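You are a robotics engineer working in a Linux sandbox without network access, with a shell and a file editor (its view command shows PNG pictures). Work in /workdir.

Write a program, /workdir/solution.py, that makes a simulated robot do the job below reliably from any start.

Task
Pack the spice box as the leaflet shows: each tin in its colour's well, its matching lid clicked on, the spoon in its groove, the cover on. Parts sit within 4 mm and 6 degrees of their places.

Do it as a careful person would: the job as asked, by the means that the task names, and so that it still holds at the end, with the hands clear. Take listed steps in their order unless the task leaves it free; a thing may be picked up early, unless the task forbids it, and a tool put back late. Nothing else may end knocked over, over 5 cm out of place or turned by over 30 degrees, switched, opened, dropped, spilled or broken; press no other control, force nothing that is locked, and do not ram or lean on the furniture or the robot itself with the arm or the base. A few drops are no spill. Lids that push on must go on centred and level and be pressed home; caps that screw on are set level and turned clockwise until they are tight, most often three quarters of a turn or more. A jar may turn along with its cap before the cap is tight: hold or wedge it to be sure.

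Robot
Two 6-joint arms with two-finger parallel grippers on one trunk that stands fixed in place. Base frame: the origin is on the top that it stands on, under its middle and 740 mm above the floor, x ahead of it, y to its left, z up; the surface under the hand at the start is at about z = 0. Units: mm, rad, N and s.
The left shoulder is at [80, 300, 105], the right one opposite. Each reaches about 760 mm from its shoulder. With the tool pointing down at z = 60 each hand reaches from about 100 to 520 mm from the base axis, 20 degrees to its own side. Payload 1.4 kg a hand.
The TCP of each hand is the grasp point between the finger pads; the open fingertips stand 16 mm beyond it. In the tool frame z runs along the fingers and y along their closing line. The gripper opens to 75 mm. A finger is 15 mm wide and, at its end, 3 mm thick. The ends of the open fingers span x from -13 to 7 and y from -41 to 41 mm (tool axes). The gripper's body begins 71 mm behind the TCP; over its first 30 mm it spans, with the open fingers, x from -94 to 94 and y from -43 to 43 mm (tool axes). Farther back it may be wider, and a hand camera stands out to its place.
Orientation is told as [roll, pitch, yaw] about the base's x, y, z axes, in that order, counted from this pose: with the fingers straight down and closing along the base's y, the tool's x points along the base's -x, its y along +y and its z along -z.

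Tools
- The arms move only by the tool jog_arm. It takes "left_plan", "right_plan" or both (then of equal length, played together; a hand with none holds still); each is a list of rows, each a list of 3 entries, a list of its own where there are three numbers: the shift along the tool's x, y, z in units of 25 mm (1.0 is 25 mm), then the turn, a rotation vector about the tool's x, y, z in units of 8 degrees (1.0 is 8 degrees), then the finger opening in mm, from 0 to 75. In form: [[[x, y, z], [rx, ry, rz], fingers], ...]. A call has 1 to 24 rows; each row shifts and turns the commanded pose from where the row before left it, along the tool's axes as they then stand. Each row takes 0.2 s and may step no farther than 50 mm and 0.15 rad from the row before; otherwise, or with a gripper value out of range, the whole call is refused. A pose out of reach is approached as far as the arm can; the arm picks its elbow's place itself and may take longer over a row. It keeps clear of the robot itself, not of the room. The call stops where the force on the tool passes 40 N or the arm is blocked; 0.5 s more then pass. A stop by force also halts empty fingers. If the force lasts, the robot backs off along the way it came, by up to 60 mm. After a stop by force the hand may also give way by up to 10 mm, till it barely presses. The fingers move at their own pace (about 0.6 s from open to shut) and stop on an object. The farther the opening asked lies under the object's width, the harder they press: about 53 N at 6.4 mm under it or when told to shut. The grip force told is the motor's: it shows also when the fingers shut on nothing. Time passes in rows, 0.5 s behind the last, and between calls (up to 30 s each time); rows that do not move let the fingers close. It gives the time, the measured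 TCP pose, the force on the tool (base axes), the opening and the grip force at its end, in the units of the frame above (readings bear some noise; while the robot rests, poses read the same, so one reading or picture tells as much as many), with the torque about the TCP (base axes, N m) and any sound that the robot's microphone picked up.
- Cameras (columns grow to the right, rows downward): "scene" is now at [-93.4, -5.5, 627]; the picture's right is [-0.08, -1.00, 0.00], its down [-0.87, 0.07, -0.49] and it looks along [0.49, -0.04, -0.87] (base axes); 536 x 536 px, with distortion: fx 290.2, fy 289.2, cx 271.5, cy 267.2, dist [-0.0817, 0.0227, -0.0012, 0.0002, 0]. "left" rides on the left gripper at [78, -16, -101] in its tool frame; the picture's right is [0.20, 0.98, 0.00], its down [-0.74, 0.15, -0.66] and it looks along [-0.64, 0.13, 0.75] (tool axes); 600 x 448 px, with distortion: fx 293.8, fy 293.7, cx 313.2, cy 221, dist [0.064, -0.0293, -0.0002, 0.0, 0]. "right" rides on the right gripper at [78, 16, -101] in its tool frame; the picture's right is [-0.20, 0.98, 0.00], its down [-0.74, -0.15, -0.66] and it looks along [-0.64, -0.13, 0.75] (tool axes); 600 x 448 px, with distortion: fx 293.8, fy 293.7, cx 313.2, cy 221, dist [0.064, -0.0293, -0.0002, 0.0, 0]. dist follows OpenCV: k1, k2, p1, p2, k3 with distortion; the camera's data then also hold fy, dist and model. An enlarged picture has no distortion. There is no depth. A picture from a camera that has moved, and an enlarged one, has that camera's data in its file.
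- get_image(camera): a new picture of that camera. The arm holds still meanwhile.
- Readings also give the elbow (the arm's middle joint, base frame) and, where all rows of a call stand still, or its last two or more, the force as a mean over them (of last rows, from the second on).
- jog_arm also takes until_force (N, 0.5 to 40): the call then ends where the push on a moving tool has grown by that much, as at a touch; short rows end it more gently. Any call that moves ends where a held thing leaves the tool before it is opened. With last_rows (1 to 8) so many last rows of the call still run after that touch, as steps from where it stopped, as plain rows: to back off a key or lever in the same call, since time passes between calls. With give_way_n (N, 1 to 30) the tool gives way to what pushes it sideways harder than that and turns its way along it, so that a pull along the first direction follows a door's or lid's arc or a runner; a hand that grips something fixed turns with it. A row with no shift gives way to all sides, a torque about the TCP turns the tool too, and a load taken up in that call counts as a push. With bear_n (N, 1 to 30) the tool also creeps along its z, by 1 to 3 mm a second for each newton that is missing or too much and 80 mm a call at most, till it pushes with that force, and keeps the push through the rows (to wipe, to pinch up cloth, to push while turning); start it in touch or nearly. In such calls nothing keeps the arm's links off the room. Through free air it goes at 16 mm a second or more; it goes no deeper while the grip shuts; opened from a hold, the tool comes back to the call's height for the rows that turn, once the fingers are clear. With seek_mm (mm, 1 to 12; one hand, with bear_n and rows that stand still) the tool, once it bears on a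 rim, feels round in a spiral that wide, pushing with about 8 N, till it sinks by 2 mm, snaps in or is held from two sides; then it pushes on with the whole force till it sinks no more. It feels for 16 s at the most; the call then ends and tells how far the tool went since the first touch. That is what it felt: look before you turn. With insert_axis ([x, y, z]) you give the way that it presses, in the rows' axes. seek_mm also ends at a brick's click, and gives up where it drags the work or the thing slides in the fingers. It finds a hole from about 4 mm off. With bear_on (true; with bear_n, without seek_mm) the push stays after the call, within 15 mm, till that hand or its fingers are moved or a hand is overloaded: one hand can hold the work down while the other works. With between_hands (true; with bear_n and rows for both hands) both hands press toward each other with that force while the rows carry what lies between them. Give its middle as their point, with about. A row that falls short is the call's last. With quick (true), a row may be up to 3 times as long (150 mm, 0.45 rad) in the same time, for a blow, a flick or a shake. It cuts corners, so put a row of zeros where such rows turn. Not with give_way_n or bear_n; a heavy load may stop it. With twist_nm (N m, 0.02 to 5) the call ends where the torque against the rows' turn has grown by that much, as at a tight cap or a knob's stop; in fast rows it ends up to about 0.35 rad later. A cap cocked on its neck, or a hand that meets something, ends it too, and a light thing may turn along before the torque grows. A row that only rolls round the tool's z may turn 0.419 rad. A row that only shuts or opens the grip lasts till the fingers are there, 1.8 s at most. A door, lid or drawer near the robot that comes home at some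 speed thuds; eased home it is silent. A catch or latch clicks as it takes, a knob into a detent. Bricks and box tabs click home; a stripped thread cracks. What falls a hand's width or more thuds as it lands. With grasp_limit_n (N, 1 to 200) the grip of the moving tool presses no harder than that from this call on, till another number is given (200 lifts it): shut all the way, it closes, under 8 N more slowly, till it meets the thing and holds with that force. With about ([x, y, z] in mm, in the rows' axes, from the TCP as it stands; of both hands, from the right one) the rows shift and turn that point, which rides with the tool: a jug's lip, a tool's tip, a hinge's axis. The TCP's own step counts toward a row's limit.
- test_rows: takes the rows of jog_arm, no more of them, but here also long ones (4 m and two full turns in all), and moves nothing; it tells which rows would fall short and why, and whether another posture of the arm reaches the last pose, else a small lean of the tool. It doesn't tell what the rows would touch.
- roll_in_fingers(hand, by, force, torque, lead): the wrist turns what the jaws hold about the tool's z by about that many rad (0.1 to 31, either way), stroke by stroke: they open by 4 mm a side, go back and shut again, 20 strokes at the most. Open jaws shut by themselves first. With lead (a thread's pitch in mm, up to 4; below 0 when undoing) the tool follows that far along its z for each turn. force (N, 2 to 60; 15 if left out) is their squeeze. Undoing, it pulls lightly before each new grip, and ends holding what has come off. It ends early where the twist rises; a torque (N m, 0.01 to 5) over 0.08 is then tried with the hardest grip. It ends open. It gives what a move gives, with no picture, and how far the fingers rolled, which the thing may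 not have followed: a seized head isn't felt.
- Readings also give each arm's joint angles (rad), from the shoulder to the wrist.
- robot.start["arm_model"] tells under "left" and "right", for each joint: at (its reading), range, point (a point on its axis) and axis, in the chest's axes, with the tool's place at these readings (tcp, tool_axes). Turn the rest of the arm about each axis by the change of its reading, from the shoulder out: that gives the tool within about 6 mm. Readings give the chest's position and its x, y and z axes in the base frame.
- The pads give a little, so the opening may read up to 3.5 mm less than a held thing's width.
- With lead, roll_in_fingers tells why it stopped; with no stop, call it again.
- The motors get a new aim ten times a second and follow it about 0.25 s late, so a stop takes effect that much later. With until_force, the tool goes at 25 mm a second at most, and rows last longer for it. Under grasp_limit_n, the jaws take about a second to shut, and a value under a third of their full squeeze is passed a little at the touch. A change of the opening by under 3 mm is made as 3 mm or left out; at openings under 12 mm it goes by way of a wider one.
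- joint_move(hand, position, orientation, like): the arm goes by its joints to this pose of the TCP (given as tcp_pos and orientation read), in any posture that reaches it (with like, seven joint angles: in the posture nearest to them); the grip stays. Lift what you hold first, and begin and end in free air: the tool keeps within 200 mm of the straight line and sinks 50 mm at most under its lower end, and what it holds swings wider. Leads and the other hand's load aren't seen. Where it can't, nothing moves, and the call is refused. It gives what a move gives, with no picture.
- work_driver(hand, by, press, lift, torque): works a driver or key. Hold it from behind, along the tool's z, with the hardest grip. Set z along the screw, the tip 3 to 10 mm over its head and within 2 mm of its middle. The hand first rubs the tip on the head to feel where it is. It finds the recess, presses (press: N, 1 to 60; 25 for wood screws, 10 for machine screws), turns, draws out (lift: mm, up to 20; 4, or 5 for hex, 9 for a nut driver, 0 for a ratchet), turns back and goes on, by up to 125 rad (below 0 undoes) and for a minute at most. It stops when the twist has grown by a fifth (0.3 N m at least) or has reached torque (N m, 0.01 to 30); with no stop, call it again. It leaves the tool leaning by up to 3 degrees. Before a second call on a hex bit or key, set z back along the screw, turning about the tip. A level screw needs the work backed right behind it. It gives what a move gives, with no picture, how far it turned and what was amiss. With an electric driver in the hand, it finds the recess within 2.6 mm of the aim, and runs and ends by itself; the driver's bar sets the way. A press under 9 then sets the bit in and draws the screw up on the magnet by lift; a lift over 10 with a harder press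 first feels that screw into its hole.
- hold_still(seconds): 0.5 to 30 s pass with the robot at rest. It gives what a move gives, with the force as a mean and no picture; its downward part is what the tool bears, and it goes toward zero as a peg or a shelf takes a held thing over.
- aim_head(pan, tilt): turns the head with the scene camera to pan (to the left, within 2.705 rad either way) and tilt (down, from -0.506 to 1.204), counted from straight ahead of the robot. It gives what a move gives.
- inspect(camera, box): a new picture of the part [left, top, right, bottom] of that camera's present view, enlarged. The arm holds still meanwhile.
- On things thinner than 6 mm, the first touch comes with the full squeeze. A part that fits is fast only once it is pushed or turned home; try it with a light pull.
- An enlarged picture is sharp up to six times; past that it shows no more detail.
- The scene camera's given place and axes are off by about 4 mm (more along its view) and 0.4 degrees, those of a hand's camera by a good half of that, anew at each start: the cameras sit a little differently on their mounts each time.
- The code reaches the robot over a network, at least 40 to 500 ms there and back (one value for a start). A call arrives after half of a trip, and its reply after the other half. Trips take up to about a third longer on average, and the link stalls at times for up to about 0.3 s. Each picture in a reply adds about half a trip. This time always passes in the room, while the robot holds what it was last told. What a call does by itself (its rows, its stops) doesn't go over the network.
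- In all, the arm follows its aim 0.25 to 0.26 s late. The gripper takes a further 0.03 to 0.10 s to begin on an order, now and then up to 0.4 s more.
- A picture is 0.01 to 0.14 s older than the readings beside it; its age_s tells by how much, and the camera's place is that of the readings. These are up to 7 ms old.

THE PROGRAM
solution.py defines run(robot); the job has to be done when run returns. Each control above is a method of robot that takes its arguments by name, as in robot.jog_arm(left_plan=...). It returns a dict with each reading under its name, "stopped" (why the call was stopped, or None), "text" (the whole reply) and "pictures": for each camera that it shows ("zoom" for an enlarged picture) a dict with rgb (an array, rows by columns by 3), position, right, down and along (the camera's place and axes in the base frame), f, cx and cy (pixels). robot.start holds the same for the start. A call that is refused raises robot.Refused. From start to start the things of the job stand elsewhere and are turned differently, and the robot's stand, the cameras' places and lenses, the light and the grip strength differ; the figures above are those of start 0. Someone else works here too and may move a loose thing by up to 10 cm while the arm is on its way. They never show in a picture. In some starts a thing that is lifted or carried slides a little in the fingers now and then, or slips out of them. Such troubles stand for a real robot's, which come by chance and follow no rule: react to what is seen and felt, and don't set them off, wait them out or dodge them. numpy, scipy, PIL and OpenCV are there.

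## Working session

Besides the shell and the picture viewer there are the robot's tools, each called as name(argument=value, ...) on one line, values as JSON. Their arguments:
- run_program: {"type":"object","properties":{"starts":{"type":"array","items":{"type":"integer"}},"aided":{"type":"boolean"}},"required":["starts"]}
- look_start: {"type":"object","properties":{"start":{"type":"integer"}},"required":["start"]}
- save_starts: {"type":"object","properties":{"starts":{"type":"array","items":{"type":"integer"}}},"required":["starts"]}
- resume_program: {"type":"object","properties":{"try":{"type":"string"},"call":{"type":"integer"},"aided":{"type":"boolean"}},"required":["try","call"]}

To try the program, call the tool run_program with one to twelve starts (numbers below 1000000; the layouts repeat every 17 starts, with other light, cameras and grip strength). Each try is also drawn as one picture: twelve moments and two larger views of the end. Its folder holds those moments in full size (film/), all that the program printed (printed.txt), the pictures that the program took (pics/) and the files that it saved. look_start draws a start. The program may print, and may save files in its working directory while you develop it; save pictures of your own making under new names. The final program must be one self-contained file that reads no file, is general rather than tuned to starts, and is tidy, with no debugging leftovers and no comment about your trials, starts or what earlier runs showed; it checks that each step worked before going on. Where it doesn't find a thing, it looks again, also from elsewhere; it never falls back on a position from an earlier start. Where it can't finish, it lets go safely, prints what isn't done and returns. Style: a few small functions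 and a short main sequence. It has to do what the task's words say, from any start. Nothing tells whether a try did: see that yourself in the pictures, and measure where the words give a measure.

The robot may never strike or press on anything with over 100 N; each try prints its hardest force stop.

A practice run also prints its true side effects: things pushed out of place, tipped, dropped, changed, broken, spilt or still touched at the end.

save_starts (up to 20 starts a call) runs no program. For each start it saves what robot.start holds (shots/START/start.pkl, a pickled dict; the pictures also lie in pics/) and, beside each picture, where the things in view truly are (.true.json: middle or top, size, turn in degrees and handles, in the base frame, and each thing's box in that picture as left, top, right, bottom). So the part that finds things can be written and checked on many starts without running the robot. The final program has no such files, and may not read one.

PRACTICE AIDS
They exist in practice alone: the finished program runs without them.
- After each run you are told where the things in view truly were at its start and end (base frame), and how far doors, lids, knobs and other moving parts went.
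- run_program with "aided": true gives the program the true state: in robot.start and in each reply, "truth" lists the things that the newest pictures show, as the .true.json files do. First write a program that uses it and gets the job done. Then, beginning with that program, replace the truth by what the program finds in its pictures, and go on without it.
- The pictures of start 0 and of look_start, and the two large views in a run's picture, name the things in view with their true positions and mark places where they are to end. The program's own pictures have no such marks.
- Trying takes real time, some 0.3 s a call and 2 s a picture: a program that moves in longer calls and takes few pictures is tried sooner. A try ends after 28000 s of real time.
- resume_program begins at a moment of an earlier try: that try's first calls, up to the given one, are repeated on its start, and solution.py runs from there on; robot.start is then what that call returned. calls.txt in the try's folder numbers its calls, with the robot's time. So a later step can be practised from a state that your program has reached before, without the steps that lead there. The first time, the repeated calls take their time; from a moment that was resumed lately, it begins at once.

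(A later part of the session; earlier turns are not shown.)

```bash
cd /workdir; cat src/p1*.py src/p2*.py
```

```text
"""Pack the spice box: tins, lids, spoon and cover, in the leaflet's order.

Lengths are in mm and poses are 4 x 4 matrices in the base frame. The hand cameras find each
thing by fitting a model of it, and the box itself serves to calibrate both arms.
"""
from collections import namedtuple
from contextlib import suppress
from functools import partial
from itertools import islice, product

import cv2
import numpy as np
from numpy.linalg import inv, norm
from scipy.ndimage import maximum_filter1d, minimum_filter1d
from scipy.optimize import least_squares
from scipy.spatial.transform import Rotation

UP = np.array([0.0, 0.0, 1.0])


class Trouble(Exception):
    """A step did not work."""


# ---------------------------------------------------------------- geometry

def turn(vector):
    return cv2.Rodrigues(np.asarray(vector, float))[0]


def frame(position=(0, 0, 0), rotation=np.eye(3)):
    pose = np.eye(4)
    pose[:3, :3], pose[:3, 3] = rotation, position
    return pose


def position(pose):
    return pose[:3, 3]


def upright(position, yaw=0.0):
    return frame(position, turn(UP * yaw))


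def carry(pose, points):
    return np.asarray(points, float) @ pose[:3, :3].T + pose[:3, 3]


def gap(a, b):
    """The shift and the rotation vector that lead from pose a to pose b."""
    return np.r_[b[:3, 3] - a[:3, 3], Rotation.from_matrix(b[:3, :3] @ a[:3, :3].T).as_rotvec()]


def nudge(pose, step):
    return frame(pose[:3, 3] + step[:3], turn(step[3:]) @ pose[:3, :3])


def between(a, b, stride, angle):
    """Poses from just after a up to b, at most stride and angle apart."""
    way = gap(a, b)
    count = int(max(norm(way[:3]) / stride, norm(way[3:]) / angle)) + 1
    return [nudge(a, way * k / count) for k in range(1, count + 1)]


def raised(pose, height):
    return frame(UP * height) @ pose


def level(pose):
    return upright(position(pose), heading(pose[:3, 0]))


def heading(vector):
    return np.arctan2(vector[1], vector[0])


def unit(vectors):
    return vectors / (norm(vectors, axis=-1, keepdims=True) + 1e-9)


def arc(radius, z, count, start=0, end=360, centre=(0, 0)):
    """Rows of point and tangent along a level circle, from one angle in degrees to the other."""
    angle = np.radians(start + (end - start) * (np.arange(count) + 0.5) / count)
    outward = np.c_[np.cos(angle), np.sin(angle), 0 * angle]
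    return np.c_[radius * outward + [*centre, z], np.sign(end - start) * np.cross(UP, outward)]


def line(a, b, count):
    """Rows of point and tangent along a straight line."""
    span = np.subtract(b, a)
    return np.c_[a + np.outer((np.arange(count) + 0.5) / count, span), np.tile(unit(span), (count, 1))]


def loop(corners, spacing):
    """Rows of point and tangent round a polygon."""
    sides = zip(corners, np.roll(corners, -1, axis=0))
    return np.vstack([line(a, b, int(norm(b - a) / spacing) + 1) for a, b in sides])


def rectangle(x, y, z, spacing, centre=0):
    return loop(np.array([(centre - x, -y, z), (centre + x, -y, z), (centre + x, y, z), (centre - x, y, z)], float), spacing)


def silhouette(points, eye, spacing):
    """The outline of a convex solid as seen from eye."""
    ahead = unit(points.mean(0) - eye)
    right = unit(np.cross(ahead, [0.001, 0, 1]))
    local = (points - eye) @ np.transpose([right, np.cross(right, ahead), ahead])
    corners = cv2.convexHull(np.float32(local[:, :2] / np.maximum(local[:, 2:], 5)), returnPoints=False)
    return loop(points[corners.ravel()], spacing)


def block(xs, ys, zs):
    return np.array([(x, y, z) for x in xs for y in ys for z in zs], float)


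def lathe(*rings, centre=(0, 0)):
    """Points on a round solid, given as (radius, z) pairs."""
    return np.vstack([arc(radius, z, 32, centre=centre)[:, :3] for radius, z in rings])


def hand_pose(position, yaw, lean, roll=0):
    """A tool pose with the fingers leaning toward yaw; angles in degrees."""
    rotation = Rotation.from_euler("xyz", [roll, -lean, yaw], degrees=True).as_matrix()
    return frame(position, rotation @ np.diag([-1.0, 1.0, -1.0]))

# ---------------------------------------------------------------- the things

# Paints are multiples of the table's colour. For each set: faces that look up, walls, the spice.
SETS = {
    "red": ((1.0, 0.35, 0.38), (0.62, 0.22, 0.21), (0.62, 0.25, 0.25)),
    "black": ((0.34, 0.35, 0.4), (0.22, 0.21, 0.2), (0.22, 0.22, 0.25)),
    "yellow": ((1.2, 1.12, 0.5), (0.86, 0.78, 0.3), (0.82, 0.66, 0.25)),
    "brown": ((0.7, 0.54, 0.48), (0.48, 0.36, 0.3), (0.43, 0.37, 0.31)),
    "white": ((1.45, 1.57, 1.85), (0.75, 0.78, 0.87), (1.05, 1.14, 1.33)),
    "green": ((0.37, 0.72, 0.47), (0.3, 0.53, 0.37), (0.56, 0.7, 0.48)),
    "blue": ((0.37, 0.59, 1.22), (0.26, 0.42, 0.8), (0.66, 0.68, 0.71)),
    "purple": ((0.58, 0.42, 1.05), (0.38, 0.27, 0.6), (0.29, 0.25, 0.3)),
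    "orange": ((1.2, 0.68, 0.33), (0.66, 0.41, 0.21), (0.64, 0.38, 0.25)),
}
PAINT = {"table": (1, 1, 1), "wood": (0.81, 0.63, 0.56), "finger": (0.3, 0.33, 0.38),
         "brass": (1.0, 0.83, 0.45), "handle": (0.98, 0.83, 0.63), "frame": (0.62, 0.47, 0.39)}
PAINT.update({colour + part: paint for colour in SETS for part, paint in zip(("", " wall", " spice"), SETS[colour])})

# The leaflet fills the box row by row, from the back.
ROWS = (("red", "black", "yellow"), ("brown", "white", "green"), ("blue", "purple", "orange"))
WELLS = {colour: (77 - 60 * i, 60 * j - 60) for i, row in enumerate(ROWS) for j, colour in enumerate(row)}


def sides(radius, low, high, count):
    """The outline of an upright cylinder's wall, seen from -x."""
    x, y = -0.14 * radius, 0.99 * radius
    return np.r_[line((x, -y, low), (x, -y, high), count), line((x, y, high), (x, y, low), count)]


def moved(model, pose):
    return {paint: np.c_[carry(pose, edges[:, :3]), edges[:, 3:] @ pose[:3, :3].T] for paint, edges in model.items()}


class Thing:
    """Anything on the table. Its model(eye) maps each paint to edges that have this paint on their left."""

    shape = ()  # upright blocks: half length, half width, corner radius, height
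    turns = [0]  # the turns at which it looks different, in degrees
    spins = [0]  # the turns at which it may be set down
    yaws = range(0, 360, 10)  # the sides from which it can be taken
    twists = [(0, 0)]  # how far askew, in yaw and roll, the fingers may close on it
    leans = (20, 15, 25, 10, 30, 5)  # the hand's leans that let its camera guide it into its seat
    doubt = 0.35  # a lower score is no sighting
    zoom = 2  # how far a close picture of it may be enlarged
    weight = 0.3  # N
    pushes = (6,)  # the forces, in N, with which it is pressed home
    slack = 12  # how far the fingers open to let it go
    play = 5  # how far from its seat it may seem to be

    def __init__(self, name, mark=None, seat=None):
        self.name, self.mark, self.seat = name, mark, seat  # seat is its place in the box
        self.pose, self.packed = None, False

    @property
    def handle(self):
        """The level pose of the point at which the fingers take it."""
        return upright(carry(self.pose, UP * self.pinch), heading(self.pose[:3, 0]))

    def solids(self, pose):
        ring = arc(1, 0, 16)[:, :3]
        return [carry(pose, np.vstack([ring * radius + np.sign(ring) * [x - radius, y - radius, 0] + UP * z for z in (0, height)]))
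                for x, y, radius, height in self.shape]

    def opaque(self, pose):
        return self.solids(pose)

    def distance(self, points):
        local, nearest = carry(inv(self.pose), points), np.inf
        for x, y, radius, height in self.shape:
            beyond = abs(local[..., :2]) - [x - radius, y - radius]
            aside = norm(np.maximum(beyond, 0), axis=-1) + np.minimum(beyond.max(-1), 0) - radius
            nearest = np.minimum(nearest, np.maximum(aside, local[..., 2] - height))
        return nearest

    def grasps(self, lean):
        """Pairs of a hand pose in its frame, and of its pose in the hand once the fingers have shut."""
        pinched, tips = frame(UP * self.pinch), frame(-UP * FINGER[0][0])
        for yaw in self.yaws:
            hand = hand_pose((0, 0, 0), yaw, lean) @ tips
            for twist in self.twists:
                askew = Rotation.from_euler("zx", twist, degrees=True).as_matrix()
                yield pinched @ frame(rotation=askew) @ hand, inv(pinched @ hand)


class Post(Thing):
    """A part of the robot that stands on the table."""

    def __init__(self, position, radius, height):
        super().__init__("robot")
        self.pose, self.shape = upright(position * [1, 1, 0]), [(radius, radius, radius, height)]


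class Leaflet(Thing):
    """The leaflet leans back on its stand, before the wall. Its origin is its lower left corner."""

    slope, span = np.array([0.47, 0, 0.88]), np.array([0, -422, 0])

    def model(self, eye):
        edge = 160 * self.slope
        return {"white": np.r_[line(edge, (0, 0, 0), 16), line((0, 0, 0), self.span, 24), line(self.span, self.span + edge, 16)]}

    def distance(self, points):
        x, y, z = np.moveaxis(carry(inv(self.pose), points), -1, 0)
        board = np.max([z * self.slope[0] - x * self.slope[2], y, self.span[1] - y], axis=0)
        return np.minimum(board, 200 - x) - 8


class Tin(Thing):
    shape, spins, marks = [(22, 22, 22, 40)], range(0, 360, 10), arc(22, 11, 5, 130, 230)[:, :3]
    pinch, opening, width, depth, doubt = 30, 64, 42.5, 20, 0.22

    def __init__(self, colour):
        super().__init__(colour + " tin", colour + " wall", upright((*WELLS[colour], 8)))
        self.colour = colour

    def model(self, eye):
        model = {self.colour + " spice": arc(21, 40, 48), self.name: arc(21, 35.1, 12, -60, 60)}
        if self.packed:
            model |= {self.mark: np.r_[arc(22.1, 30.8, 24, 255, 105), sides(22.1, 22, 30, 4)], "steel": sides(22, 32, 40, 4)}
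        else:
            label = np.r_[arc(22.1, 7, 20, 105, 255), arc(22.1, 30.8, 20, 255, 105), sides(22.1, 9, 29, 8)]
            model |= {self.mark: label, "steel": arc(22, 1.4, 16, 115, 245)}
        return moved(model, upright((0, 0, 0), heading(-eye)))


class Lid(Thing):
    shape, spins, marks = [(25, 25, 25, 10), (9, 9, 9, 24)], range(0, 360, 10), arc(15, 10, 5)[:, :3]
    pinch, opening, width, depth, pushes = 17, 40, 14, 7, (10, 18, 24, 29, 33, 36)

    def __init__(self, colour):
        super().__init__(colour + " lid", colour, upright((*WELLS[colour], 41)))
        self.colour = colour

    def model(self, eye):
        model = {self.colour + " wall": np.r_[arc(25, -0.5, 32, 100, 260), sides(25, 1, 8, 3)], self.mark: arc(24.5, 9.3, 32, -90, 90),
                 self.name: np.r_[arc(25, 8.6, 20, 110, 250), arc(7.1, 24, 12)]}
        return moved(model, upright((0, 0, 0), heading(-eye)))


class Spoon(Thing):
    shape, turns, yaws, leans = [(51, 9, 9, 19)], range(0, 360, 6), [0], (35, 40, 45)
    twists = [(yaw, roll) for yaw in range(-30, 31, 10) for roll in range(-30, 31, 10)]
    marks = [(0, 0, 17)]
    pinch, opening, width, depth, pushes, slack, play = 13.5, 34, 11, 8, (), 6, 2.8

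    def __init__(self):
        super().__init__("spoon", "handle", upright((-92, 0, 20), -np.pi / 2))

    def model(self, eye):
        handle = block((-12.8, 47.8), (-2.8, 2.8), (3.2, 15.8))[:, None] + 3.2 * unit(block(*[(-1, 0, 1)] * 3))
        bowl = lathe((11, 10.8), (9.5, 3.7), (5, 0), centre=(-40, 0))
        return {"handle": silhouette(handle.reshape(-1, 3), eye, 3), "brass": silhouette(bowl, eye, 2),
                "rims": np.vstack([arc(radius, 10.8, 30, centre=(-40, 0)) for radius in (10, 11)])}


class Cover(Thing):
    shape, turns, leans = [(121, 104, 2, 55), (13, 13, 13, 80)], range(0, 180, 3), (20, 25, 15)
    spins, marks = [0, 180], [(0, 0, 80)]
    pinch, opening, width, depth, doubt, zoom, weight = 64, 50, 23, 13, 0.28, 1, 4.2

    def __init__(self):
        super().__init__("cover", "brass", upright((0, 0, 15)))

    def opaque(self, pose):
        """The knob and the four walls; the top is glass."""
        walls = [block((x * 115, x * 121), (-104, 104), (0, 55)) for x in (-1, 1)] + [block((-121, 121), (y * 98, y * 104), (0, 55)) for y in (-1, 1)]
        return [carry(pose, solid) for solid in (*walls, lathe((13, 52), (13, 80)))]

    def model(self, eye):
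        facing = np.degrees(heading(eye))
        knob = np.r_[silhouette(lathe((12.5, 74), (12.5, 77.3), (10.9, 80)), eye, 3), arc(12.9, 55, 24, facing - 110, facing + 110)]
        return {"frame": silhouette(block((-121, 121), (-104, 104), (0, 55)), eye, 10), "wood": rectangle(115, -98, 55, 10), "brass": knob}


class Box(Thing):
    shape = [(121, 104, 2, 28)]

    def __init__(self):
        super().__init__("box")
        self.contents = []

    def model(self, eye):
        """The rims of the block, the groove and the wells, as far as the contents leave them in sight."""
        model = {colour: arc(27.8, 28, 36, centre=well) for colour, well in WELLS.items() if colour != "brown"}
        model["rims"] = np.vstack([rectangle(113.6, 96.7, 28, 6), rectangle(13, 57.5, 28, 5, -92)]
                                  + [arc(22.8, 28, 18, centre=well) for well in WELLS.values()])
        for part in self.contents:
            for paint, edges in model.items():
                rays = edges[:, None, :3] + unit(eye - edges[:, None, :3]) * np.arange(2, 70, 5)[:, None]
                model[paint] = edges[part.distance(carry(self.pose, rays)).min(1) > 0]
        return {paint: edges for paint, edges in model.items() if len(edges)}

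    def patches(self):
        """Points at which each well's colour shows from afar. Brown does not show on the wood."""
        lidded = [part.colour for part in self.contents if isinstance(part, Lid)]
        return {colour: arc(*((20, 51) if colour in lidded else (26, 28)), 9, centre=well)
                for colour, well in WELLS.items() if colour != "brown"}


FINGER = ((13, -9, 1.6), (-13, -28, 6.3), (-48, -49, 20.5), (-75, -94, 25))  # z, far edge's x, thickness


def finger_model(opening):
    edges = []
    for side in (-1, 1):
        outer = [(7.8, side * (opening / 2 + thickness), z) for z, _, thickness in FINGER[2::-1]]
        inner = [(far, side * opening / 2, z) for z, far, _ in FINGER[:3]]
        edges += [line(*pair[::side], 10) for corners in (outer, inner) for pair in zip(corners, corners[1:])]
    return {"finger": np.vstack(edges)}


def finger_solids(opening):
    """Corner points of convex pieces that cover the fingers and the gripper's body."""
    solids = [[(x, y, z) for x in (-94, 12) for y in (-65, 65) for z in (-62, -85)]]
    for side in (-1, 1):
        slices = [[(x, side * (opening / 2 + y), z) for x in (8, far) for y in (0, thickness)] for z, far, thickness in FINGER]
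        solids += [a + b for a, b in zip(slices, slices[1:])]
    return np.array(solids, float)
```

```bash
cd /workdir; cat src/p3*.py
```

```text
# ---------------------------------------------------------------- seeing

TONES = np.float32([[0.33, 1.5, -0.75], [0.33, -1.5, -0.75], [0.33, 0, 1.5]])  # to brightness and two hues


def sample(image, uv):
    flat = np.float32(uv).reshape(-1, 2)
    values = cv2.remap(image, np.resize(flat, (len(flat) // 500 + 1, 500, 2)), None, cv2.INTER_LINEAR)
    return values.reshape(-1, *image.shape[2:])[:len(flat)].reshape(*uv.shape[:-1], *image.shape[2:])


def exposure(colour):
    """The brightness of the table, judged from all pixels with its hue or that of the wood."""
    levels = []
    for paint in (PAINT["table"], PAINT["wood"]):
        ratio = colour[::4, ::4].reshape(-1, 3) / paint
        levels += list(ratio.mean(1)[ratio.std(1) < 0.05 * ratio.mean(1)])
    return np.median(levels) if levels else 1.0


class View:
    """A picture with its camera's pose; clear tells which pixels nothing is known to hide."""

    def __init__(self, picture, pose, balance):
        self.pose, self.focal, self.centre = pose, picture["f"], np.array([picture["cx"], picture["cy"]])
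        colour = cv2.GaussianBlur(np.float32(picture["rgb"] / balance), (0, 0), 0.7)
        self.colour = colour / np.float32(exposure(colour[:len(colour) // 2]))
        self.tone = np.log(self.colour + 0.15) @ TONES
        self.clear = np.ones(colour.shape[:2], np.float32)
        self.maps = {}

    def project(self, points):
        local = (points - self.pose[:3, 3]) @ self.pose[:3, :3]
        return local[..., :2] / np.maximum(local[..., 2:], 5) * self.focal + self.centre

    def hide(self, solids, margin=3):
        for points in solids:
            depth = (points - self.pose[:3, 3]) @ self.pose[:3, 2] - 5
            ahead, behind = np.flatnonzero(depth > 0), np.flatnonzero(depth <= 0)
            cuts = [(points[a] * depth[b] - points[b] * depth[a]) / (depth[b] - depth[a]) for a in ahead for b in behind]
            if len(ahead):
                hull = cv2.convexHull(np.int32(self.project(np.array([*points[ahead], *cuts]))))
                cv2.fillConvexPoly(self.clear, hull, 0)
                cv2.polylines(self.clear, [hull], True, 0, 2 * margin)

    def unlikeness(self, name):
        """How far each pixel is from a paint in any likely shade; 1 is barely alike."""
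        if name not in self.maps:
            paint = np.float32(PAINT[name])
            shade = np.clip(self.colour @ paint / (paint @ paint), 0.55, 1.5)
            self.maps[name] = norm(self.colour - shade[..., None] * paint, axis=2) / (0.06 + 0.4 * paint.std())
        return self.maps[name]

    def likeness(self, name, uv):
        return np.exp(-sample(self.unlikeness(name), uv) ** 2)

    def outline(self, edges, poses):
        """The edges' pixels at these poses, and the unit steps from there into their paint."""
        rotations, origins = np.swapaxes(poses[..., :3, :3], -1, -2), poses[..., None, :3, 3]
        points = edges[:, :3] @ rotations + origins
        uv = self.project(points)
        along = unit(self.project(points + edges[:, 3:] @ rotations) - uv)
        return uv, along[..., ::-1] * [1, -1]


def contrast(view, model, poses, width):
    """For each pose, how well the paints show inside the model's edges and not outside."""
    total, count = 0, 0
    for paint in PAINT.keys() & model:
        edges = model[paint]
        uv, inward = view.outline(edges, poses)
        step = inward * (width * view.focal / norm(poses[:, :3, 3] - view.pose[:3, 3], axis=1))[:, None, None]
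        seen = sample(view.clear, uv + step) * sample(view.clear, uv - step)
        total += ((view.likeness(paint, uv + step) - view.likeness(paint, uv - step)) * seen).sum(1)
        count += (seen.sum(1) + len(edges)) / 2
    return total / count


def trace(view, paint, uv, inward, steps):
    """How much each step inward from each pixel looks like an edge of this paint, and whether it is unhidden."""
    across, along = inward[:, None], inward[:, None, ::-1] * [2, -2]
    probes = uv[:, None] + steps[:, None] * across
    change = sum(sample(view.tone, probes + k * along + across) - sample(view.tone, probes + k * along - across) for k in (-1, 0, 1))
    power = (change ** 2).sum(2)
    merit = (power >= maximum_filter1d(power, 7)) * power / (power + 0.06)
    if paint in PAINT:
        merit *= 0.6 + 0.4 * (view.likeness(paint, probes + 3 * across) - view.likeness(paint, probes - 3 * across))
    else:
        merit *= 0.6
    seen = minimum_filter1d(sample(view.clear, probes), 7) > 0.99
    return np.stack([merit * seen, seen])


Fit = namedtuple("Fit", "pose share count")
Find = namedtuple("Find", "thing score pose")


def fit(view, model, pose, spread):
    """Move a model onto its edges. spread holds the likely errors of pose, in mm and degrees about
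    its own axes. Tells the share of the unhidden edge points that agree, and their count."""
    scale, state, random = np.r_[spread[:3], np.radians(spread[3:])], np.zeros(6), np.random.default_rng(0)
    edges, paints = np.vstack(list(model.values())), np.repeat(list(model), [len(part) for part in model.values()])

    def placed(state):
        return pose @ frame(state[:3] * scale[:3], turn(state[3:] * scale[3:]))

    for pixels in (12, 4, 1.5):
        uv, inward = view.outline(edges, placed(state))
        slopes = np.transpose([((view.outline(edges, placed(state + step))[0] - uv) * inward).sum(1) for step in np.eye(6) / 100]) * 100
        steps = np.arange(-3 * pixels - 3, 3 * pixels + 3.1, 0.5)
        merit, seen = np.concatenate([trace(view, paint, uv[paints == paint], inward[paints == paint], steps) for paint in model], axis=1)
        shown = seen[:, len(steps) // 2] > 0
        if shown.sum() < 6:
            return Fit(pose, 0, 0)
        merit, slopes, shifts = merit[shown], slopes[shown], np.zeros((1, 6))
        for width in (pixels, pixels / 2, pixels / 4):
            blur = max(width / 4, 0.8)
            nearness = np.max([np.roll(merit, k, 1) * np.exp(-(k / blur) ** 2 / 8) for k in range(-int(5 * blur), int(5 * blur) + 1)], axis=0)
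            spreading = np.linalg.cholesky(inv(slopes.T @ slopes / len(slopes) / width ** 2 * 2 + np.eye(6) / 2))
            shifts = np.r_[shifts, shifts[random.integers(len(shifts), size=1500)] + random.normal(size=(1500, 6)) @ spreading.T]
            columns = np.clip(np.rint((shifts @ slopes.T - steps[0]) * 2).astype(int), 0, len(steps) - 1)
            scores = nearness[np.arange(len(slopes)), columns].sum(1) - 0.5 * ((state + shifts) ** 2).sum(1)
            shifts = shifts[np.argsort(-scores)[:30]]
        state = state + shifts[0]
    shift = shifts[0]
    state = state - shift
    for _ in range(6):
        pull = merit * np.exp(-(steps - (slopes @ shift)[:, None]) ** 2 / 2)
        weighted = slopes.T / (pull.sum(1) + 0.2) * 2
        shift = np.linalg.solve(weighted * pull.sum(1) @ slopes + np.eye(6), weighted @ (pull @ steps) - state)
    count = int((pull.max(1) > 0.15).sum())
    return Fit(placed(state + shift), count / len(pull), count)


def refit(view, thing, pose, spread):
    """Fit a thing near a pose; if it matches badly there, try a little to each side too."""
    def attempt(start):
        return fit(view, thing.model(carry(inv(start), position(view.pose))), start, spread)

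    found = attempt(pose)
    if 0 < found.share < 0.6:
        found = max([found] + [attempt(pose @ frame(shift)) for shift in arc(1.8 * spread[0], 0, 6)[:, :3]], key=lambda one: one.count)
    return found


def showing(view, thing, pose):
    """How well the picture shows the thing at this pose, from 0 to 1."""
    return contrast(view, thing.model(carry(inv(pose), view.pose[:3, 3])), pose[None], 2.5)[0]


def find_box(view, box, guess, spread=(50, 50, 12, 3, 3, 12)):
    """Search at random round the guess for poses that bring each well near its colour, then fit."""
    random = np.random.default_rng(0)
    scale, steps = np.r_[spread[:3], np.radians(spread[3:])], np.zeros((1, 6))
    rings = [(cv2.distanceTransform(np.uint8((view.unlikeness(paint) > 1) | (view.clear == 0)), cv2.DIST_L2, 3), patch)
             for paint, patch in box.patches().items()]
    for pixels in (20, 10, 5, 3, 2):
        steps = steps[random.integers(len(steps), size=2000)] + random.normal(size=(2000, 6)) * scale
        poses = np.tile(np.eye(4), (len(steps), 1, 1))
        poses[:, :3, :3], poses[:, :3, 3] = Rotation.from_rotvec(steps[:, 3:]).as_matrix(), steps[:, :3]
        poses = guess @ poses
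        nearness = sum(sample(np.exp(-away / pixels), view.outline(ring, poses)[0]).sum(1) for away, ring in rings)
        order = np.argsort(-nearness)
        steps, scale = steps[order[:20]], np.minimum(scale, np.array([0.5, 0.5, 0.4, 0.002, 0.002, 0.004]) * pixels)
    return refit(view, box, poses[order[0]], (6, 6, 6, 2, 2, 2))


def find_leaflet(views, leaflet, spots):
    """The pose, on or near one of these spots, at which all pictures together show the leaflet best."""
    poses = np.array([upright(spot) for spot in spots])
    for width, steps in ((10, block(*[range(-12, 13, 3)] * 2, np.arange(-0.08, 0.09, 0.02))), (4, np.zeros((1, 3)))):
        best = poses[np.argmax(sum(contrast(view, leaflet.model(None), poses, width) for view in views))]
        poses = np.array([best @ upright((x, y, 0), yaw) for x, y, yaw in steps])
    return best


def find(view, thing, spots):
    """The score and the pose of the thing's best fit among these spots on the table."""
    facing = np.tile(np.eye(4), (len(spots), 1, 1))
    facing[:, :3, 3], facing[:, :3, 0] = spots, unit((spots - view.pose[:3, 3]) * [1, 1, 0])
    facing[:, :3, 1] = np.cross(UP, facing[:, :3, 0])
    marks = view.project(thing.marks @ np.swapaxes(facing[:, :3, :3], 1, 2) + spots[:, None])
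    facing = facing[(view.likeness(thing.mark, marks) * sample(view.clear, marks)).mean(1) > 0.2]
    if len(facing) == 0:
        return 0, None
    trials = []
    for angle in np.radians(thing.turns):
        poses = facing @ upright((0, 0, 0), angle)
        model = thing.model(carry(inv(poses[len(poses) // 2]), view.pose[:3, 3]))
        scores = contrast(view, {paint: edges[::2] for paint, edges in model.items()}, poses, 4)
        trials.append((scores.max(), poses[scores.argmax()]))
    score, pose = max(trials, key=lambda trial: trial[0])
    if score < thing.doubt / 2:
        return 0, None
    found = refit(view, thing, pose, (5, 5, 3, 1, 1, 3))
    return showing(view, thing, found.pose) * found.share, found.pose
```

```bash
cd /workdir; cat src/p4*.py
```

```text
# ---------------------------------------------------------------- the arms

JOINTS = [0, 1, 3, 4, 5, 6]
FRICTION = np.array([4.5, 12, 12, 9, 7, 9]) / 1000  # how far each joint trails its command, rad
STIFFNESS = np.array([80, 85, 75, 9, 10, 10]) * 1000  # N mm per rad


def camera_pose(picture):
    axes = np.transpose([picture["right"], picture["down"], picture["along"]])
    return frame(picture["position"], Rotation.from_matrix(axes).as_matrix())


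class Arm:
    """One arm. Its readings are off by a fixed angle in each joint; its methods work in true poses."""

    def __init__(self, robot, side):
        self.robot, self.side = robot, side
        model, chest = robot.start["arm_model"][side], np.array(robot.start["chest position"])
        self.rest, self.limits = np.array(model["at"])[JOINTS], np.array(model["range"])[JOINTS]
        self.points, self.axes = np.array(model["point"])[JOINTS] + chest, unit(np.array(model["axis"])[JOINTS])
        self.tool = frame(model["tcp"] + chest, Rotation.from_matrix(np.transpose(model["tool_axes"])).as_matrix())
        self.offsets, self.balance, self.grip, self.heard = np.zeros(6), None, 75, ""
        self.load, self.hold = None, None  # what the fingers hold, and its pose in the tool frame
        self.command, self.adrift, self.trail = self.tool, False, 0.75 * np.array([-FRICTION, FRICTION])
        self.note(robot.start)
        self.told_mount = self.mount = inv(self.forward(self.joints)[0]) @ camera_pose(robot.start["pictures"][side])

    def forward(self, joints):
        """The tool's pose at these joint angles, and its Jacobian."""
        pose, points, axes = np.eye(4), [], []
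        for point, axis, angle in zip(self.points, self.axes, joints - self.rest):
            points.append(carry(pose, point))
            axes.append(pose[:3, :3] @ axis)
            rotation = turn(axis * angle)
            pose = pose @ frame(point - rotation @ point, rotation)
        pose = pose @ self.tool
        return pose, np.c_[np.cross(axes, pose[:3, 3] - points), axes].T

    def solve(self, pose, joints):
        """The joint angles for a pose, starting from joints, and whether they reach it."""
        weight = np.array([1, 1, 1, 200, 200, 200])
        for _ in range(30):
            now, jacobian = self.forward(joints)
            miss, jacobian = gap(now, pose) * weight, jacobian * weight[:, None]
            if abs(miss).max() < 0.02:
                break
            step = np.linalg.solve(jacobian.T @ jacobian + 25 * np.eye(6), jacobian.T @ miss)
            joints = np.clip(joints + step * min(1, 0.4 / abs(step).max()), *self.limits.T)
        return joints, abs(miss).max() < 0.5

    def note(self, reply):
        self.reply, self.width = reply, reply[self.side + "_grip_width"]
        self.heard += str(reply.get("heard", ""))
        roll, pitch, yaw = np.degrees(reply[self.side + "_orientation"])
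        told = hand_pose(reply[self.side + "_tcp_pos"], yaw, -pitch, roll)
        self.joints = self.solve(told, np.array(reply[self.side + "_joint angles"])[JOINTS])[0]

    @property
    def pose(self):
        return self.forward(self.joints + self.offsets)[0]

    def posture(self, pose):
        """The joint angles for a pose, and whether they reach it with the elbow bent and no joint at its stop."""
        joints, reached = self.solve(pose, np.r_[-heading(pose[:3, 3] - self.points[0]), self.rest[1:]])
        return joints, reached and joints[2] > 0.45 and abs(joints - self.offsets - self.limits.T).min() > 0.03

    def radius(self, pose):
        return norm((position(pose) - self.points[0])[:2])

    def drawn_in(self, pose, radius):
        return frame((self.points[0] - position(pose)) * [1, 1, 0] * (1 - radius / self.radius(pose))) @ pose

    def swing(self, *poses):
        """Poses that lead from each of these to the next with all joints turning evenly."""
        way = [poses[0]]
        for start, end in zip(poses, poses[1:]):
            count = int(norm(gap(start, end) * [1, 1, 1, 300, 300, 300]) / 38) + 2
            way += [self.forward(joints)[0] for joints in np.linspace(self.posture(start)[0], self.posture(end)[0], count)[1:]]
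        return way

    def outline(self, opening):
        """Points on the fingers, the gripper's body and the camera, in the tool frame."""
        fingers = [loop(solid[[0, 1, 5, 4, 6, 7, 3, 2]], 8)[:, :3] for solid in finger_solids(opening)[1:]]
        camera = self.mount[:3, 3] + block(*[(-16, 16)] * 3)
        return np.vstack([*fingers, finger_solids(opening)[1:].reshape(-1, 3), lathe((45, -71), (45, -110)), camera])

    def rows(self, commands):
        rows, last = [], self.command
        for command in commands:
            for pose in between(last, command, 45, 0.14):
                step, last = gap(np.eye(4), inv(last) @ pose), pose
                rows.append([list(step[:3] / 25), list(np.degrees(step[3:]) / 8), self.grip])
        return rows

    def allows(self, poses):
        """Whether the robot would go through these poses without meeting itself."""
        commands = [self.command] + [self.forward(self.posture(pose)[0] - self.offsets)[0] for pose in poses[-24:]]
        steps = [gap(np.eye(4), inv(a) @ b) for a, b in zip(commands, commands[1:])]
        rows = [[list(step[:3] / 25), list(np.degrees(step[3:]) / 8), self.grip] for step in steps]
        return "would fall short" not in self.robot.test_rows(**{self.side + "_plan": rows})["text"]

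    def send(self, rows):
        """Play rows; tells whether they all ran as given."""
        for first in range(0, len(rows), 24):
            self.note(self.robot.jog_arm(**{self.side + "_plan": rows[first:first + 24]}))
            if self.reply["stopped"] or "out of reach" in self.reply["text"]:
                self.adrift, self.command = True, self.forward(self.joints)[0]
                return False
        return True

    def aim(self, joints, lift=0):
        """The command that makes the soft joints, at these angles, bear the load and lift it with this force."""
        if self.load:
            pose, jacobian = self.forward(joints + self.offsets)
            torques = jacobian.T @ np.r_[UP, np.cross(pose[:3, :3] @ position(self.hold), UP)]
            joints = joints + (self.load.weight + lift) * torques / STIFFNESS
        return self.forward(joints)[0]

    def follow(self, commands):
        rows, self.command = self.rows(commands), commands[-1]
        return self.send(rows)

    def move(self, *poses, stride=40, touch=False):
        """Go in straight lines through the poses, leading each joint by what it is known to trail."""
        goal = turned = self.joints
        start, way, commands = self.pose, np.zeros(6), []
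        for end in poses:
            for pose in between(start, end, stride, 0.13):
                goal = self.solve(pose, goal + self.offsets)[0] - self.offsets
                way = np.clip(way + (goal - turned) / 0.002, -1, 1)
                lead = ((1 - way) * self.trail[0] + (1 + way) * self.trail[1]) / 2
                turned = goal
                commands.append(self.aim(goal + lead))
            start = end
        done = self.follow(commands)
        if done and not touch and not self.adrift:
            self.trail += 0.5 * (np.array([way == -1, way == 1]) * np.clip(goal - self.joints, -0.01, 0.01))
        self.dbg = way, goal - self.joints, lead
        return done

    def press(self, force):
        """Press the load straight down."""
        command = self.aim(self.joints, -force)
        return self.follow([*between(self.command, command, 8, 0.04), command])

    def fingers(self, opening):
        self.grip = opening
        self.follow([self.command])

    def anchor(self):
        """After a stop the commanded pose is unknown: set it anew, in free air."""
        if self.adrift:
            angles = Rotation.from_matrix(self.command[:3, :3] @ np.diag([-1, 1, -1])).as_euler("xyz")
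            with suppress(self.robot.Refused):
                self.note(self.robot.joint_move(hand=self.side, position=list(position(self.command)), orientation=list(angles)))
                self.adrift = False

    def look(self, at=None, zoom=1):
        """Take a picture, enlarged round a point if one is given. The first, of the bare table,
        also tells the colour cast and the camera's seat."""
        lens = self.robot.start["pictures"][self.side]
        size = np.array(lens["rgb"].shape[1::-1])
        corner = (0, 0)
        if zoom > 1:
            ray = carry(inv(self.pose @ self.mount), at)
            corner = np.clip(ray[:2] / ray[2] * lens["f"] + [lens["cx"], lens["cy"]] - size / zoom / 2, 0, size - size / zoom)
        box = [int(edge) for edge in (*corner, *(corner + size / zoom))]
        picture = self.robot.inspect(camera=self.side, box=box)["pictures"]["zoom"]
        self.joints = self.solve(camera_pose(picture) @ inv(self.told_mount), self.joints)[0]
        if self.balance is None:
            self.balance = np.median(picture["rgb"][:150].reshape(-1, 3), axis=0)
            fingers = fit(View(picture, self.mount, self.balance), finger_model(self.width), np.eye(4), (3, 2, 3, 0.2, 0.2, 0.2))
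            self.mount = inv(fingers.pose) @ self.mount
        view = View(picture, self.pose @ self.mount, self.balance)
        view.hide(carry(self.pose, finger_solids(self.width)))
        return view


def calibrate(arms, sightings):
    """Set each arm's joint offsets so that all sightings (arm, view, joints, box pose) agree on the box."""
    marks = np.array([(*well, 28) for well in WELLS.values()])
    pixels = [view.project(carry(box, marks)) for _, view, _, box in sightings]
    guess = upright(sightings[0][3][:3, 3] * [1, 1, 0], heading(sightings[0][3][:3, 0]))
    spread = np.r_[np.tile([0.04] * 6 + [0.5] * 3 + [0.003] * 3, 2), 50, 50, 1.5, 0.002, 0.002, 0.2]

    def misses(state):
        errors, rows = (state * spread).reshape(5, 6), [state]
        for (arm, view, joints, _), seen in zip(sightings, pixels):
            k = 2 * arms.index(arm)
            view.pose = arm.forward(joints + errors[k])[0] @ nudge(arm.mount, errors[k + 1])
            rows.append((view.project(carry(nudge(guess, errors[4]), marks)) - seen).ravel() / 0.7)
        return np.concatenate(rows)

    errors = (least_squares(misses, np.zeros(30), loss="soft_l1").x * spread).reshape(5, 6)
    for k, arm in enumerate(arms):
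        arm.offsets, arm.mount = errors[2 * k], nudge(arm.mount, errors[2 * k + 1])
    return nudge(guess, errors[4])
```

```bash
cd /workdir; cat src/p5*.py
```

```text
# ---------------------------------------------------------------- the job

# Where each hand goes to look over the table: position, yaw and lean. It waits at the last.
LOOKOUTS = {
    "left": [((170, 130, 180), -58, 5), ((100, 140, 140), -25, 0), ((330, 200, 170), -20, 10), ((340, 110, 170), 0, 15),
             ((400, 150, 150), -60, 20), ((500, 270, 140), 10, 20), ((470, 380, 140), 20, 20), ((230, 320, 160), 55, 10),
             ((300, 330, 200), 5, 10)],
    "right": [((150, -170, 180), 55, 5), ((150, -140, 160), 10, 10), ((330, -20, 160), 15, 15), ((340, 40, 160), 50, 20),
              ((420, 20, 150), 60, 30), ((300, -200, 180), 30, 10), ((500, -320, 140), -55, 30), ((300, -410, 160), -60, 10),
              ((210, -310, 140), -55, 10), ((300, -310, 200), 0, 10)],
}
HOVER = 45


class Bench:
    """The arms and all that is known to stand on the table."""

    def __init__(self, robot):
        self.arms = self.left, self.right = Arm(robot, "left"), Arm(robot, "right")
        self.busy, self.table, self.lost_box = None, None, False
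        self.posts = [Post(np.zeros(3), 60, 600)] + [Post(arm.points[0], 45, 250) for arm in self.arms]
        self.box, self.cover, self.leaflet = Box(), Cover(), Leaflet("leaflet")
        self.parts = [kind(colour) for row in ROWS for kind in (Tin, Lid) for colour in row] + [Spoon(), self.cover]

    def others(self, *these):
        return [thing for thing in [self.leaflet, self.box, *self.parts] if thing.pose is not None and thing not in these]

    # ---- moving

    def route(self, arm, goal):
        """Poses that lead to goal, just high enough to pass over everything, with the arm drawn in if need be."""
        points = arm.outline(max(arm.width, arm.grip))
        if arm.load:
            points = np.r_[points, loop(arm.load.solids(arm.hold)[0][:16], 12)[:, :3]]
        best, most = None, -np.inf
        for height, reach in product(range(60, 230, 10), (np.inf, 400)):
            start, end = (raised(pose, max(0, height - pose[2, 3])) for pose in (arm.pose, goal))
            way = arm.swing(start, *[arm.drawn_in(pose, reach) for pose in (start, end) if arm.radius(pose) > reach], end)
            swept = np.array([carry(pose, points) for pose in way])
            room = min([15] + [thing.distance(swept).min() for thing in self.others(arm.load)])
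            if room > most + 1:
                best, most = way, room
            if most > 14:
                break
        return best + [goal]

    def travel(self, arm, goal):
        self.clear_for(arm)
        arm.anchor()
        arrived = arm.move(*self.route(arm, goal))
        if arm.load:
            self.check_hold(arm)
        if not arrived:
            raise Trouble(f"the {arm.side} arm was stopped on its way")

    def clear_for(self, arm):
        """Send the other arm to where it waits."""
        if self.busy not in (None, arm):
            self.travel(self.busy, hand_pose(*LOOKOUTS[self.busy.side][-1]))
        self.busy = arm

    def usable(self, arm, thing, place, hands, opening, costs=0):
        """Numbers of those hand poses round the thing at place that are free and in reach, the roomiest and easiest first."""
        outline = arm.outline(opening)
        points = np.array([carry(hand, outline) for hand in hands])
        around = [other for other in self.others(thing) + self.posts if other.distance(position(place)) > 0]
        room = np.min([other.distance(points).min(1) for other in around], axis=0)
        sights = np.array([line(position(hand @ arm.mount), position(place) + UP * thing.pinch / 2, 15)[:, :3] for hand in hands])
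        blind = np.min([other.distance(sights).min(1) for other in around], axis=0) < 0
        easiest = [hand_pose(position(hand), np.degrees(heading(position(hand) - arm.points[0])), 20) for hand in hands]
        strain = np.array([abs(gap(easy, hand)[5]) for easy, hand in zip(easiest, hands)])
        for k in np.argsort(8 * strain + 6 * blind + costs - np.minimum(room, 14)):
            if room[k] > 1 and strain[k] < 1.8 and arm.posture(raised(hands[k], HOVER))[1] and arm.posture(hands[k])[1]:
                yield k

    def landings(self, arm, thing, hold, goals):
        """Poses in which the arm can set the thing down, goal by goal."""
        for goal in goals:
            poses = [goal @ upright((0, 0, 0), spin) for spin in np.radians(thing.spins)]
            yield from (poses[k] for k in self.usable(arm, thing, goal, [pose @ inv(hold) for pose in poses], thing.width + thing.slack))

    def passable(self, arm, hand):
        """Whether the arm gets to this pose without meeting the robot, and with some room to spare."""
        self.clear_for(arm)
        around = [frame(shift) @ hand for shift in arc(10, -5, 4)[:, :3]]
        return arm.allows(self.route(arm, raised(hand, HOVER)) + around + [raised(hand, HOVER + 15)])

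    def plan(self, arm, thing, leans, goals):
        """A hand pose for taking the thing so that it can be brought to one of the goals, and its pose in that hand."""
        for lean in leans:
            hands, holds = zip(*[(thing.pose @ hand, hold) for hand, hold in thing.grasps(lean)])
            askew = np.array([norm(gap(thing.pose, hand @ hold)[3:]) for hand, hold in zip(hands, holds)])
            for k in islice(self.usable(arm, thing, thing.pose, hands, thing.opening, 30 * askew), 10):
                if next(self.landings(arm, thing, holds[k], goals), None) is not None and self.passable(arm, hands[k]):
                    return arm, hands[k], holds[k]
        return None

    def free_places(self, thing):
        """Bare places on the table that both arms reach, the roomiest first."""
        yaw = heading(self.box.pose[:3, 0])
        places = [upright(spot, yaw) for spot in block(range(200, 340, 20), range(-160, 100, 20), self.table[:1, 2])]
        points = np.array([loop(thing.solids(place)[0][:16], 12)[:, :3] for place in places])
        room = np.min([other.distance(points).min(1) for other in self.others(thing) + self.posts], axis=0)
        far = np.array([max(arm.radius(place) for arm in self.arms) for place in places])
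        return [places[k] for k in np.argsort(0.2 * far - np.minimum(room, 45))[:5] if room[k] > 10]

    # ---- finding

    def spot(self, views, things, middle=0, radius=np.inf):
        """Find things in pictures. Where two claim one place, the better match has it."""
        spots = self.table[norm(self.table - middle, axis=1) < radius]
        for thing in things:
            thing.pose = None
        for other in self.others():
            spots = spots[other.distance(spots) > 8]
        finds = []
        for view in views:
            view.hide([big.solids(big.pose)[0] for big in (self.box, self.cover) if big.pose is not None], 0)
            near = spots[norm(spots - position(view.pose), axis=1) < 420]
            finds += [Find(thing, *find(view, thing, near)) for thing in things]
            view.maps.clear()
        finds = [one for one in finds if one.score > one.thing.doubt / 2]

        def support(one):
            agreeing = [other for other in finds if other.thing is one.thing and norm(position(other.pose - one.pose)) < 15]
            return sum(other.score for other in agreeing) / one.thing.doubt, one.score

        for one in sorted(finds, key=support, reverse=True):
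            free = all(other.distance(position(one.pose)) > 8 for other in self.others())
            if one.thing.pose is None and support(one)[0] > 1 and free:
                one.thing.pose = one.pose

    def tour(self):
        """Pictures from all lookouts, each with the arm that took it and its joint angles."""
        shots = []
        for arm in self.arms:
            arm.grip = 75
            for lookout in LOOKOUTS[arm.side]:
                self.travel(arm, hand_pose(*lookout))
                shots.append((arm, arm.look(), arm.joints))
        return shots

    def survey(self):
        """Look over the whole table, calibrate both arms on the box, and find the parts."""
        for arm in self.arms:
            arm.move(raised(arm.pose, 40))
        shots = self.tour()
        best = max((find_box(view, self.box, upright(position(view.pose) * [1, 1, 0])) for _, view, _ in shots), key=lambda one: one.count)
        fits = [find_box(view, self.box, level(best.pose)) for _, view, _ in shots]
        sightings = [(*shot, found.pose) for shot, found in zip(shots, fits) if found.share > 0.8 and found.count > 250]
        if {arm for arm, *_ in sightings} != set(self.arms):
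            raise Trouble("the box is not to be seen")
        self.box.pose = calibrate(self.arms, sightings)
        self.table = block(range(30, 740, 4), range(-520, 520, 4), [self.box.pose[2, 3]])
        for arm, view, joints in shots:
            view.pose = arm.forward(joints + arm.offsets)[0] @ arm.mount
        views = [view for _, view, _ in shots]
        self.leaflet.pose = find_leaflet(views, self.leaflet, block(range(300, 740, 12), range(-300, 520, 12), self.table[:1, 2]))
        for things in ([self.cover], self.parts[:-1]):
            self.spot(views, things)

    def search(self, thing):
        self.spot([view for _, view, _ in self.tour()], [thing])
        if thing.pose is None:
            raise Trouble(f"the {thing.name} is not to be seen")

    def place_box(self, pose):
        self.box.pose = pose
        for part in self.box.contents:
            part.pose = pose @ part.seat

    def sight_box(self, view):
        """Measure from close by where the box stands."""
        found = refit(view, self.box, level(self.box.pose), (3, 3, 2, 0.3, 0.3, 0.5))
        if found.share < 0.5:
            self.lost_box = True
            raise Trouble("the box is not where it was")
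        self.place_box(found.pose)

    def search_box(self):
        fits = [find_box(view, self.box, level(self.box.pose), (60, 60, 2, 0.3, 0.3, 15)) for _, view, _ in self.tour()]
        self.place_box(max(fits, key=lambda one: one.count * one.share ** 3).pose)
        self.lost_box = False

    # ---- handling

    def check_hold(self, arm):
        if abs(arm.width - arm.load.width) > 5:
            lost, arm.load.pose, arm.load = arm.load, None, None
            raise Trouble(f"the {lost.name} is not in the fingers")

    def look_at_load(self, arm):
        """Measure how the load sits in the fingers; returns the picture with the load blanked out."""
        self.check_hold(arm)
        pose = arm.pose @ arm.hold
        view = arm.look(position(pose), arm.load.zoom)
        found = refit(view, arm.load, pose, (4, 4, 4, 4, 4, 3))
        arm.hold = inv(arm.pose) @ found.pose
        view.hide(arm.load.opaque(found.pose))
        return view

    def look_at(self, arm, thing):
        """Measure from close by where a thing stands."""
        view = arm.look(position(thing.pose), thing.zoom)
        found = refit(view, thing, thing.pose, (5, 5, 4, 1.5, 1.5, 2))
        if found.share < 0.4 or showing(view, thing, found.pose) < thing.doubt / 2:
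            self.spot([arm.look()], [thing], position(thing.pose), 140)
            raise Trouble(f"the {thing.name} is not where it was")
        thing.pose = found.pose

    def pick(self, arm, thing, hand, hold):
        arm.grip, grasp = thing.opening, inv(thing.handle) @ hand
        self.travel(arm, raised(hand, HOVER))
        for height in (25, 0, 0):
            self.look_at(arm, thing)
            goal = raised(thing.handle @ grasp, height)
            if height == 0 and norm(gap(arm.pose, goal)[:3]) < 2.5:
                break
            if not arm.move(goal, stride=15):
                raise Trouble(f"the fingers met something at the {thing.name}")
        arm.fingers(0)
        arm.load, arm.hold = thing, hold
        self.check_hold(arm)
        arm.move(raised(arm.pose, 25), stride=15)
        self.look_at_load(arm)

    def approach(self, arm, goals):
        """Bring the load over the first goal in reach, turned as suits the hand best; returns that pose."""
        for landing in self.landings(arm, arm.load, arm.hold, goals):
            if self.passable(arm, landing @ inv(arm.hold)):
                self.travel(arm, raised(landing, HOVER) @ inv(arm.hold))
                return landing
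        raise Trouble(f"the {arm.load.name} can't be brought to its place")

    def let_go(self, arm):
        self.check_hold(arm)
        thing, arm.load = arm.load, None
        thing.pose = level(arm.pose @ arm.hold)
        arm.move(arm.pose, touch=True)
        arm.fingers(arm.width + thing.slack)
        if arm.width < arm.grip - 2:  # wedged against the box, which would come along
            arm.fingers(arm.width - 3)
        arm.move(raised(arm.pose, HOVER), stride=15)

    def set_down(self, arm):
        """Put the load on a free place or, failing that, back where it was."""
        place = self.approach(arm, self.free_places(arm.load) + [arm.load.pose])
        self.look_at_load(arm)
        arm.move(raised(place, 12) @ inv(arm.hold), stride=15)
        arm.move(raised(place, -8) @ inv(arm.hold), stride=4, touch=True)
        self.let_go(arm)

    def line_up(self, arm, seat):
        """Steer the load by sight to just over its seat in the box."""
        for height in (15, 6, 5, 5):
            self.sight_box(self.look_at_load(arm))
            goal = raised(self.box.pose @ seat, arm.load.depth + height)
            miss = gap(arm.pose @ arm.hold, goal)
            if norm(miss[:2]) < 1.5 and abs(miss[2]) < 4:
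                break
            arm.move(goal @ inv(arm.hold), stride=15)

    def press_home(self, arm, seat):
        """Lower the load into its seat and tell whether it is home. A lid is pressed until it clicks."""
        def sunk():
            return gap(seat, arm.pose @ arm.hold)[2] < 4.5

        arm.heard = ""
        arm.move(raised(seat, -3) @ inv(arm.hold), stride=4, touch=True)
        for force in arm.load.pushes:
            if "snap" in arm.heard or force > 20 and not sunk() or not arm.press(force):
                break
        arm.move(arm.pose, touch=True)
        return "snap" in arm.heard if isinstance(arm.load, Lid) else sunk()

    def seat(self, arm):
        """Put the load into the box, in up to three attempts."""
        thing = arm.load
        seat = inv(self.box.pose) @ self.approach(arm, [self.box.pose @ thing.seat])
        for _ in range(3):
            self.line_up(arm, seat)
            if self.press_home(arm, self.box.pose @ seat):
                self.let_go(arm)
                return self.confirm(arm, thing, seat)
            arm.move(raised(self.box.pose @ seat, thing.depth + 15) @ inv(arm.hold), stride=10)
            arm.anchor()
        raise Trouble(f"the {thing.name} does not go home")

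    def confirm(self, arm, thing, seat):
        """Check by sight that the part lies in its seat. A lid's click is proof enough."""
        thing.packed = True
        if not isinstance(thing, Lid):
            found = refit(arm.look(position(thing.pose), thing.zoom), thing, self.box.pose @ seat, (2, 2, 2, 2, 2, 2))
            miss = gap(self.box.pose @ seat, found.pose)
            if found.share < 0.4 or norm(miss[:2]) > thing.play or miss[2] > 6 or norm(miss[3:]) > 0.09:
                thing.pose, thing.packed = found.pose, False
                raise Trouble(f"the {thing.name} does not lie in its seat")
        self.box.contents.append(thing)

    def recover(self):
        """Put down whatever a hand still holds."""
        for arm in self.arms:
            if arm.load:
                arm.move(raised(arm.pose, 25), stride=15)
                self.set_down(arm)

    def advance(self, thing):
        """Bring a part to its seat or, if the left arm can't, to a place from where it can."""
        if self.lost_box:
            self.search_box()
        if thing.pose is None:
            self.search(thing)
        direct = self.plan(self.left, thing, thing.leans, [self.box.pose @ thing.seat])
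        nearest = min(self.arms, key=lambda arm: arm.radius(thing.pose))
        plan = direct or self.plan(nearest, thing, (*thing.leans, 35, 0, 40, -10, 45, -20, 50), self.free_places(thing))
        if plan is None:
            thing.pose = None
            raise Trouble(f"no hand can take the {thing.name}")
        arm, hand, hold = plan
        self.pick(arm, thing, hand, hold)
        if direct:
            self.seat(arm)
        else:
            self.set_down(arm)

    def pack(self, thing):
        for _ in range(8):
            try:
                self.recover()
                self.advance(thing)
            except Trouble as trouble:
                print(f"Trying again: {trouble}.")
            if thing.packed:
                return
        raise Trouble(f"the {thing.name} could not be packed")

    def withdraw(self):
        """Leave the hands empty and clear of the table."""
        for step in (self.recover, self.recover, partial(self.clear_for, None)):
            with suppress(Trouble):
                step()


def run(robot):
    bench = Bench(robot)
    try:
        bench.survey()
        for part in bench.parts:
            bench.pack(part)
    except (Trouble, robot.Refused) as trouble:
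        print(f"Giving up: {trouble}.")
    bench.withdraw()
    missing = [part.name for part in bench.parts if not part.packed]
    print("Not packed: " + ", ".join(missing) if missing else "The spice box is packed.")
```

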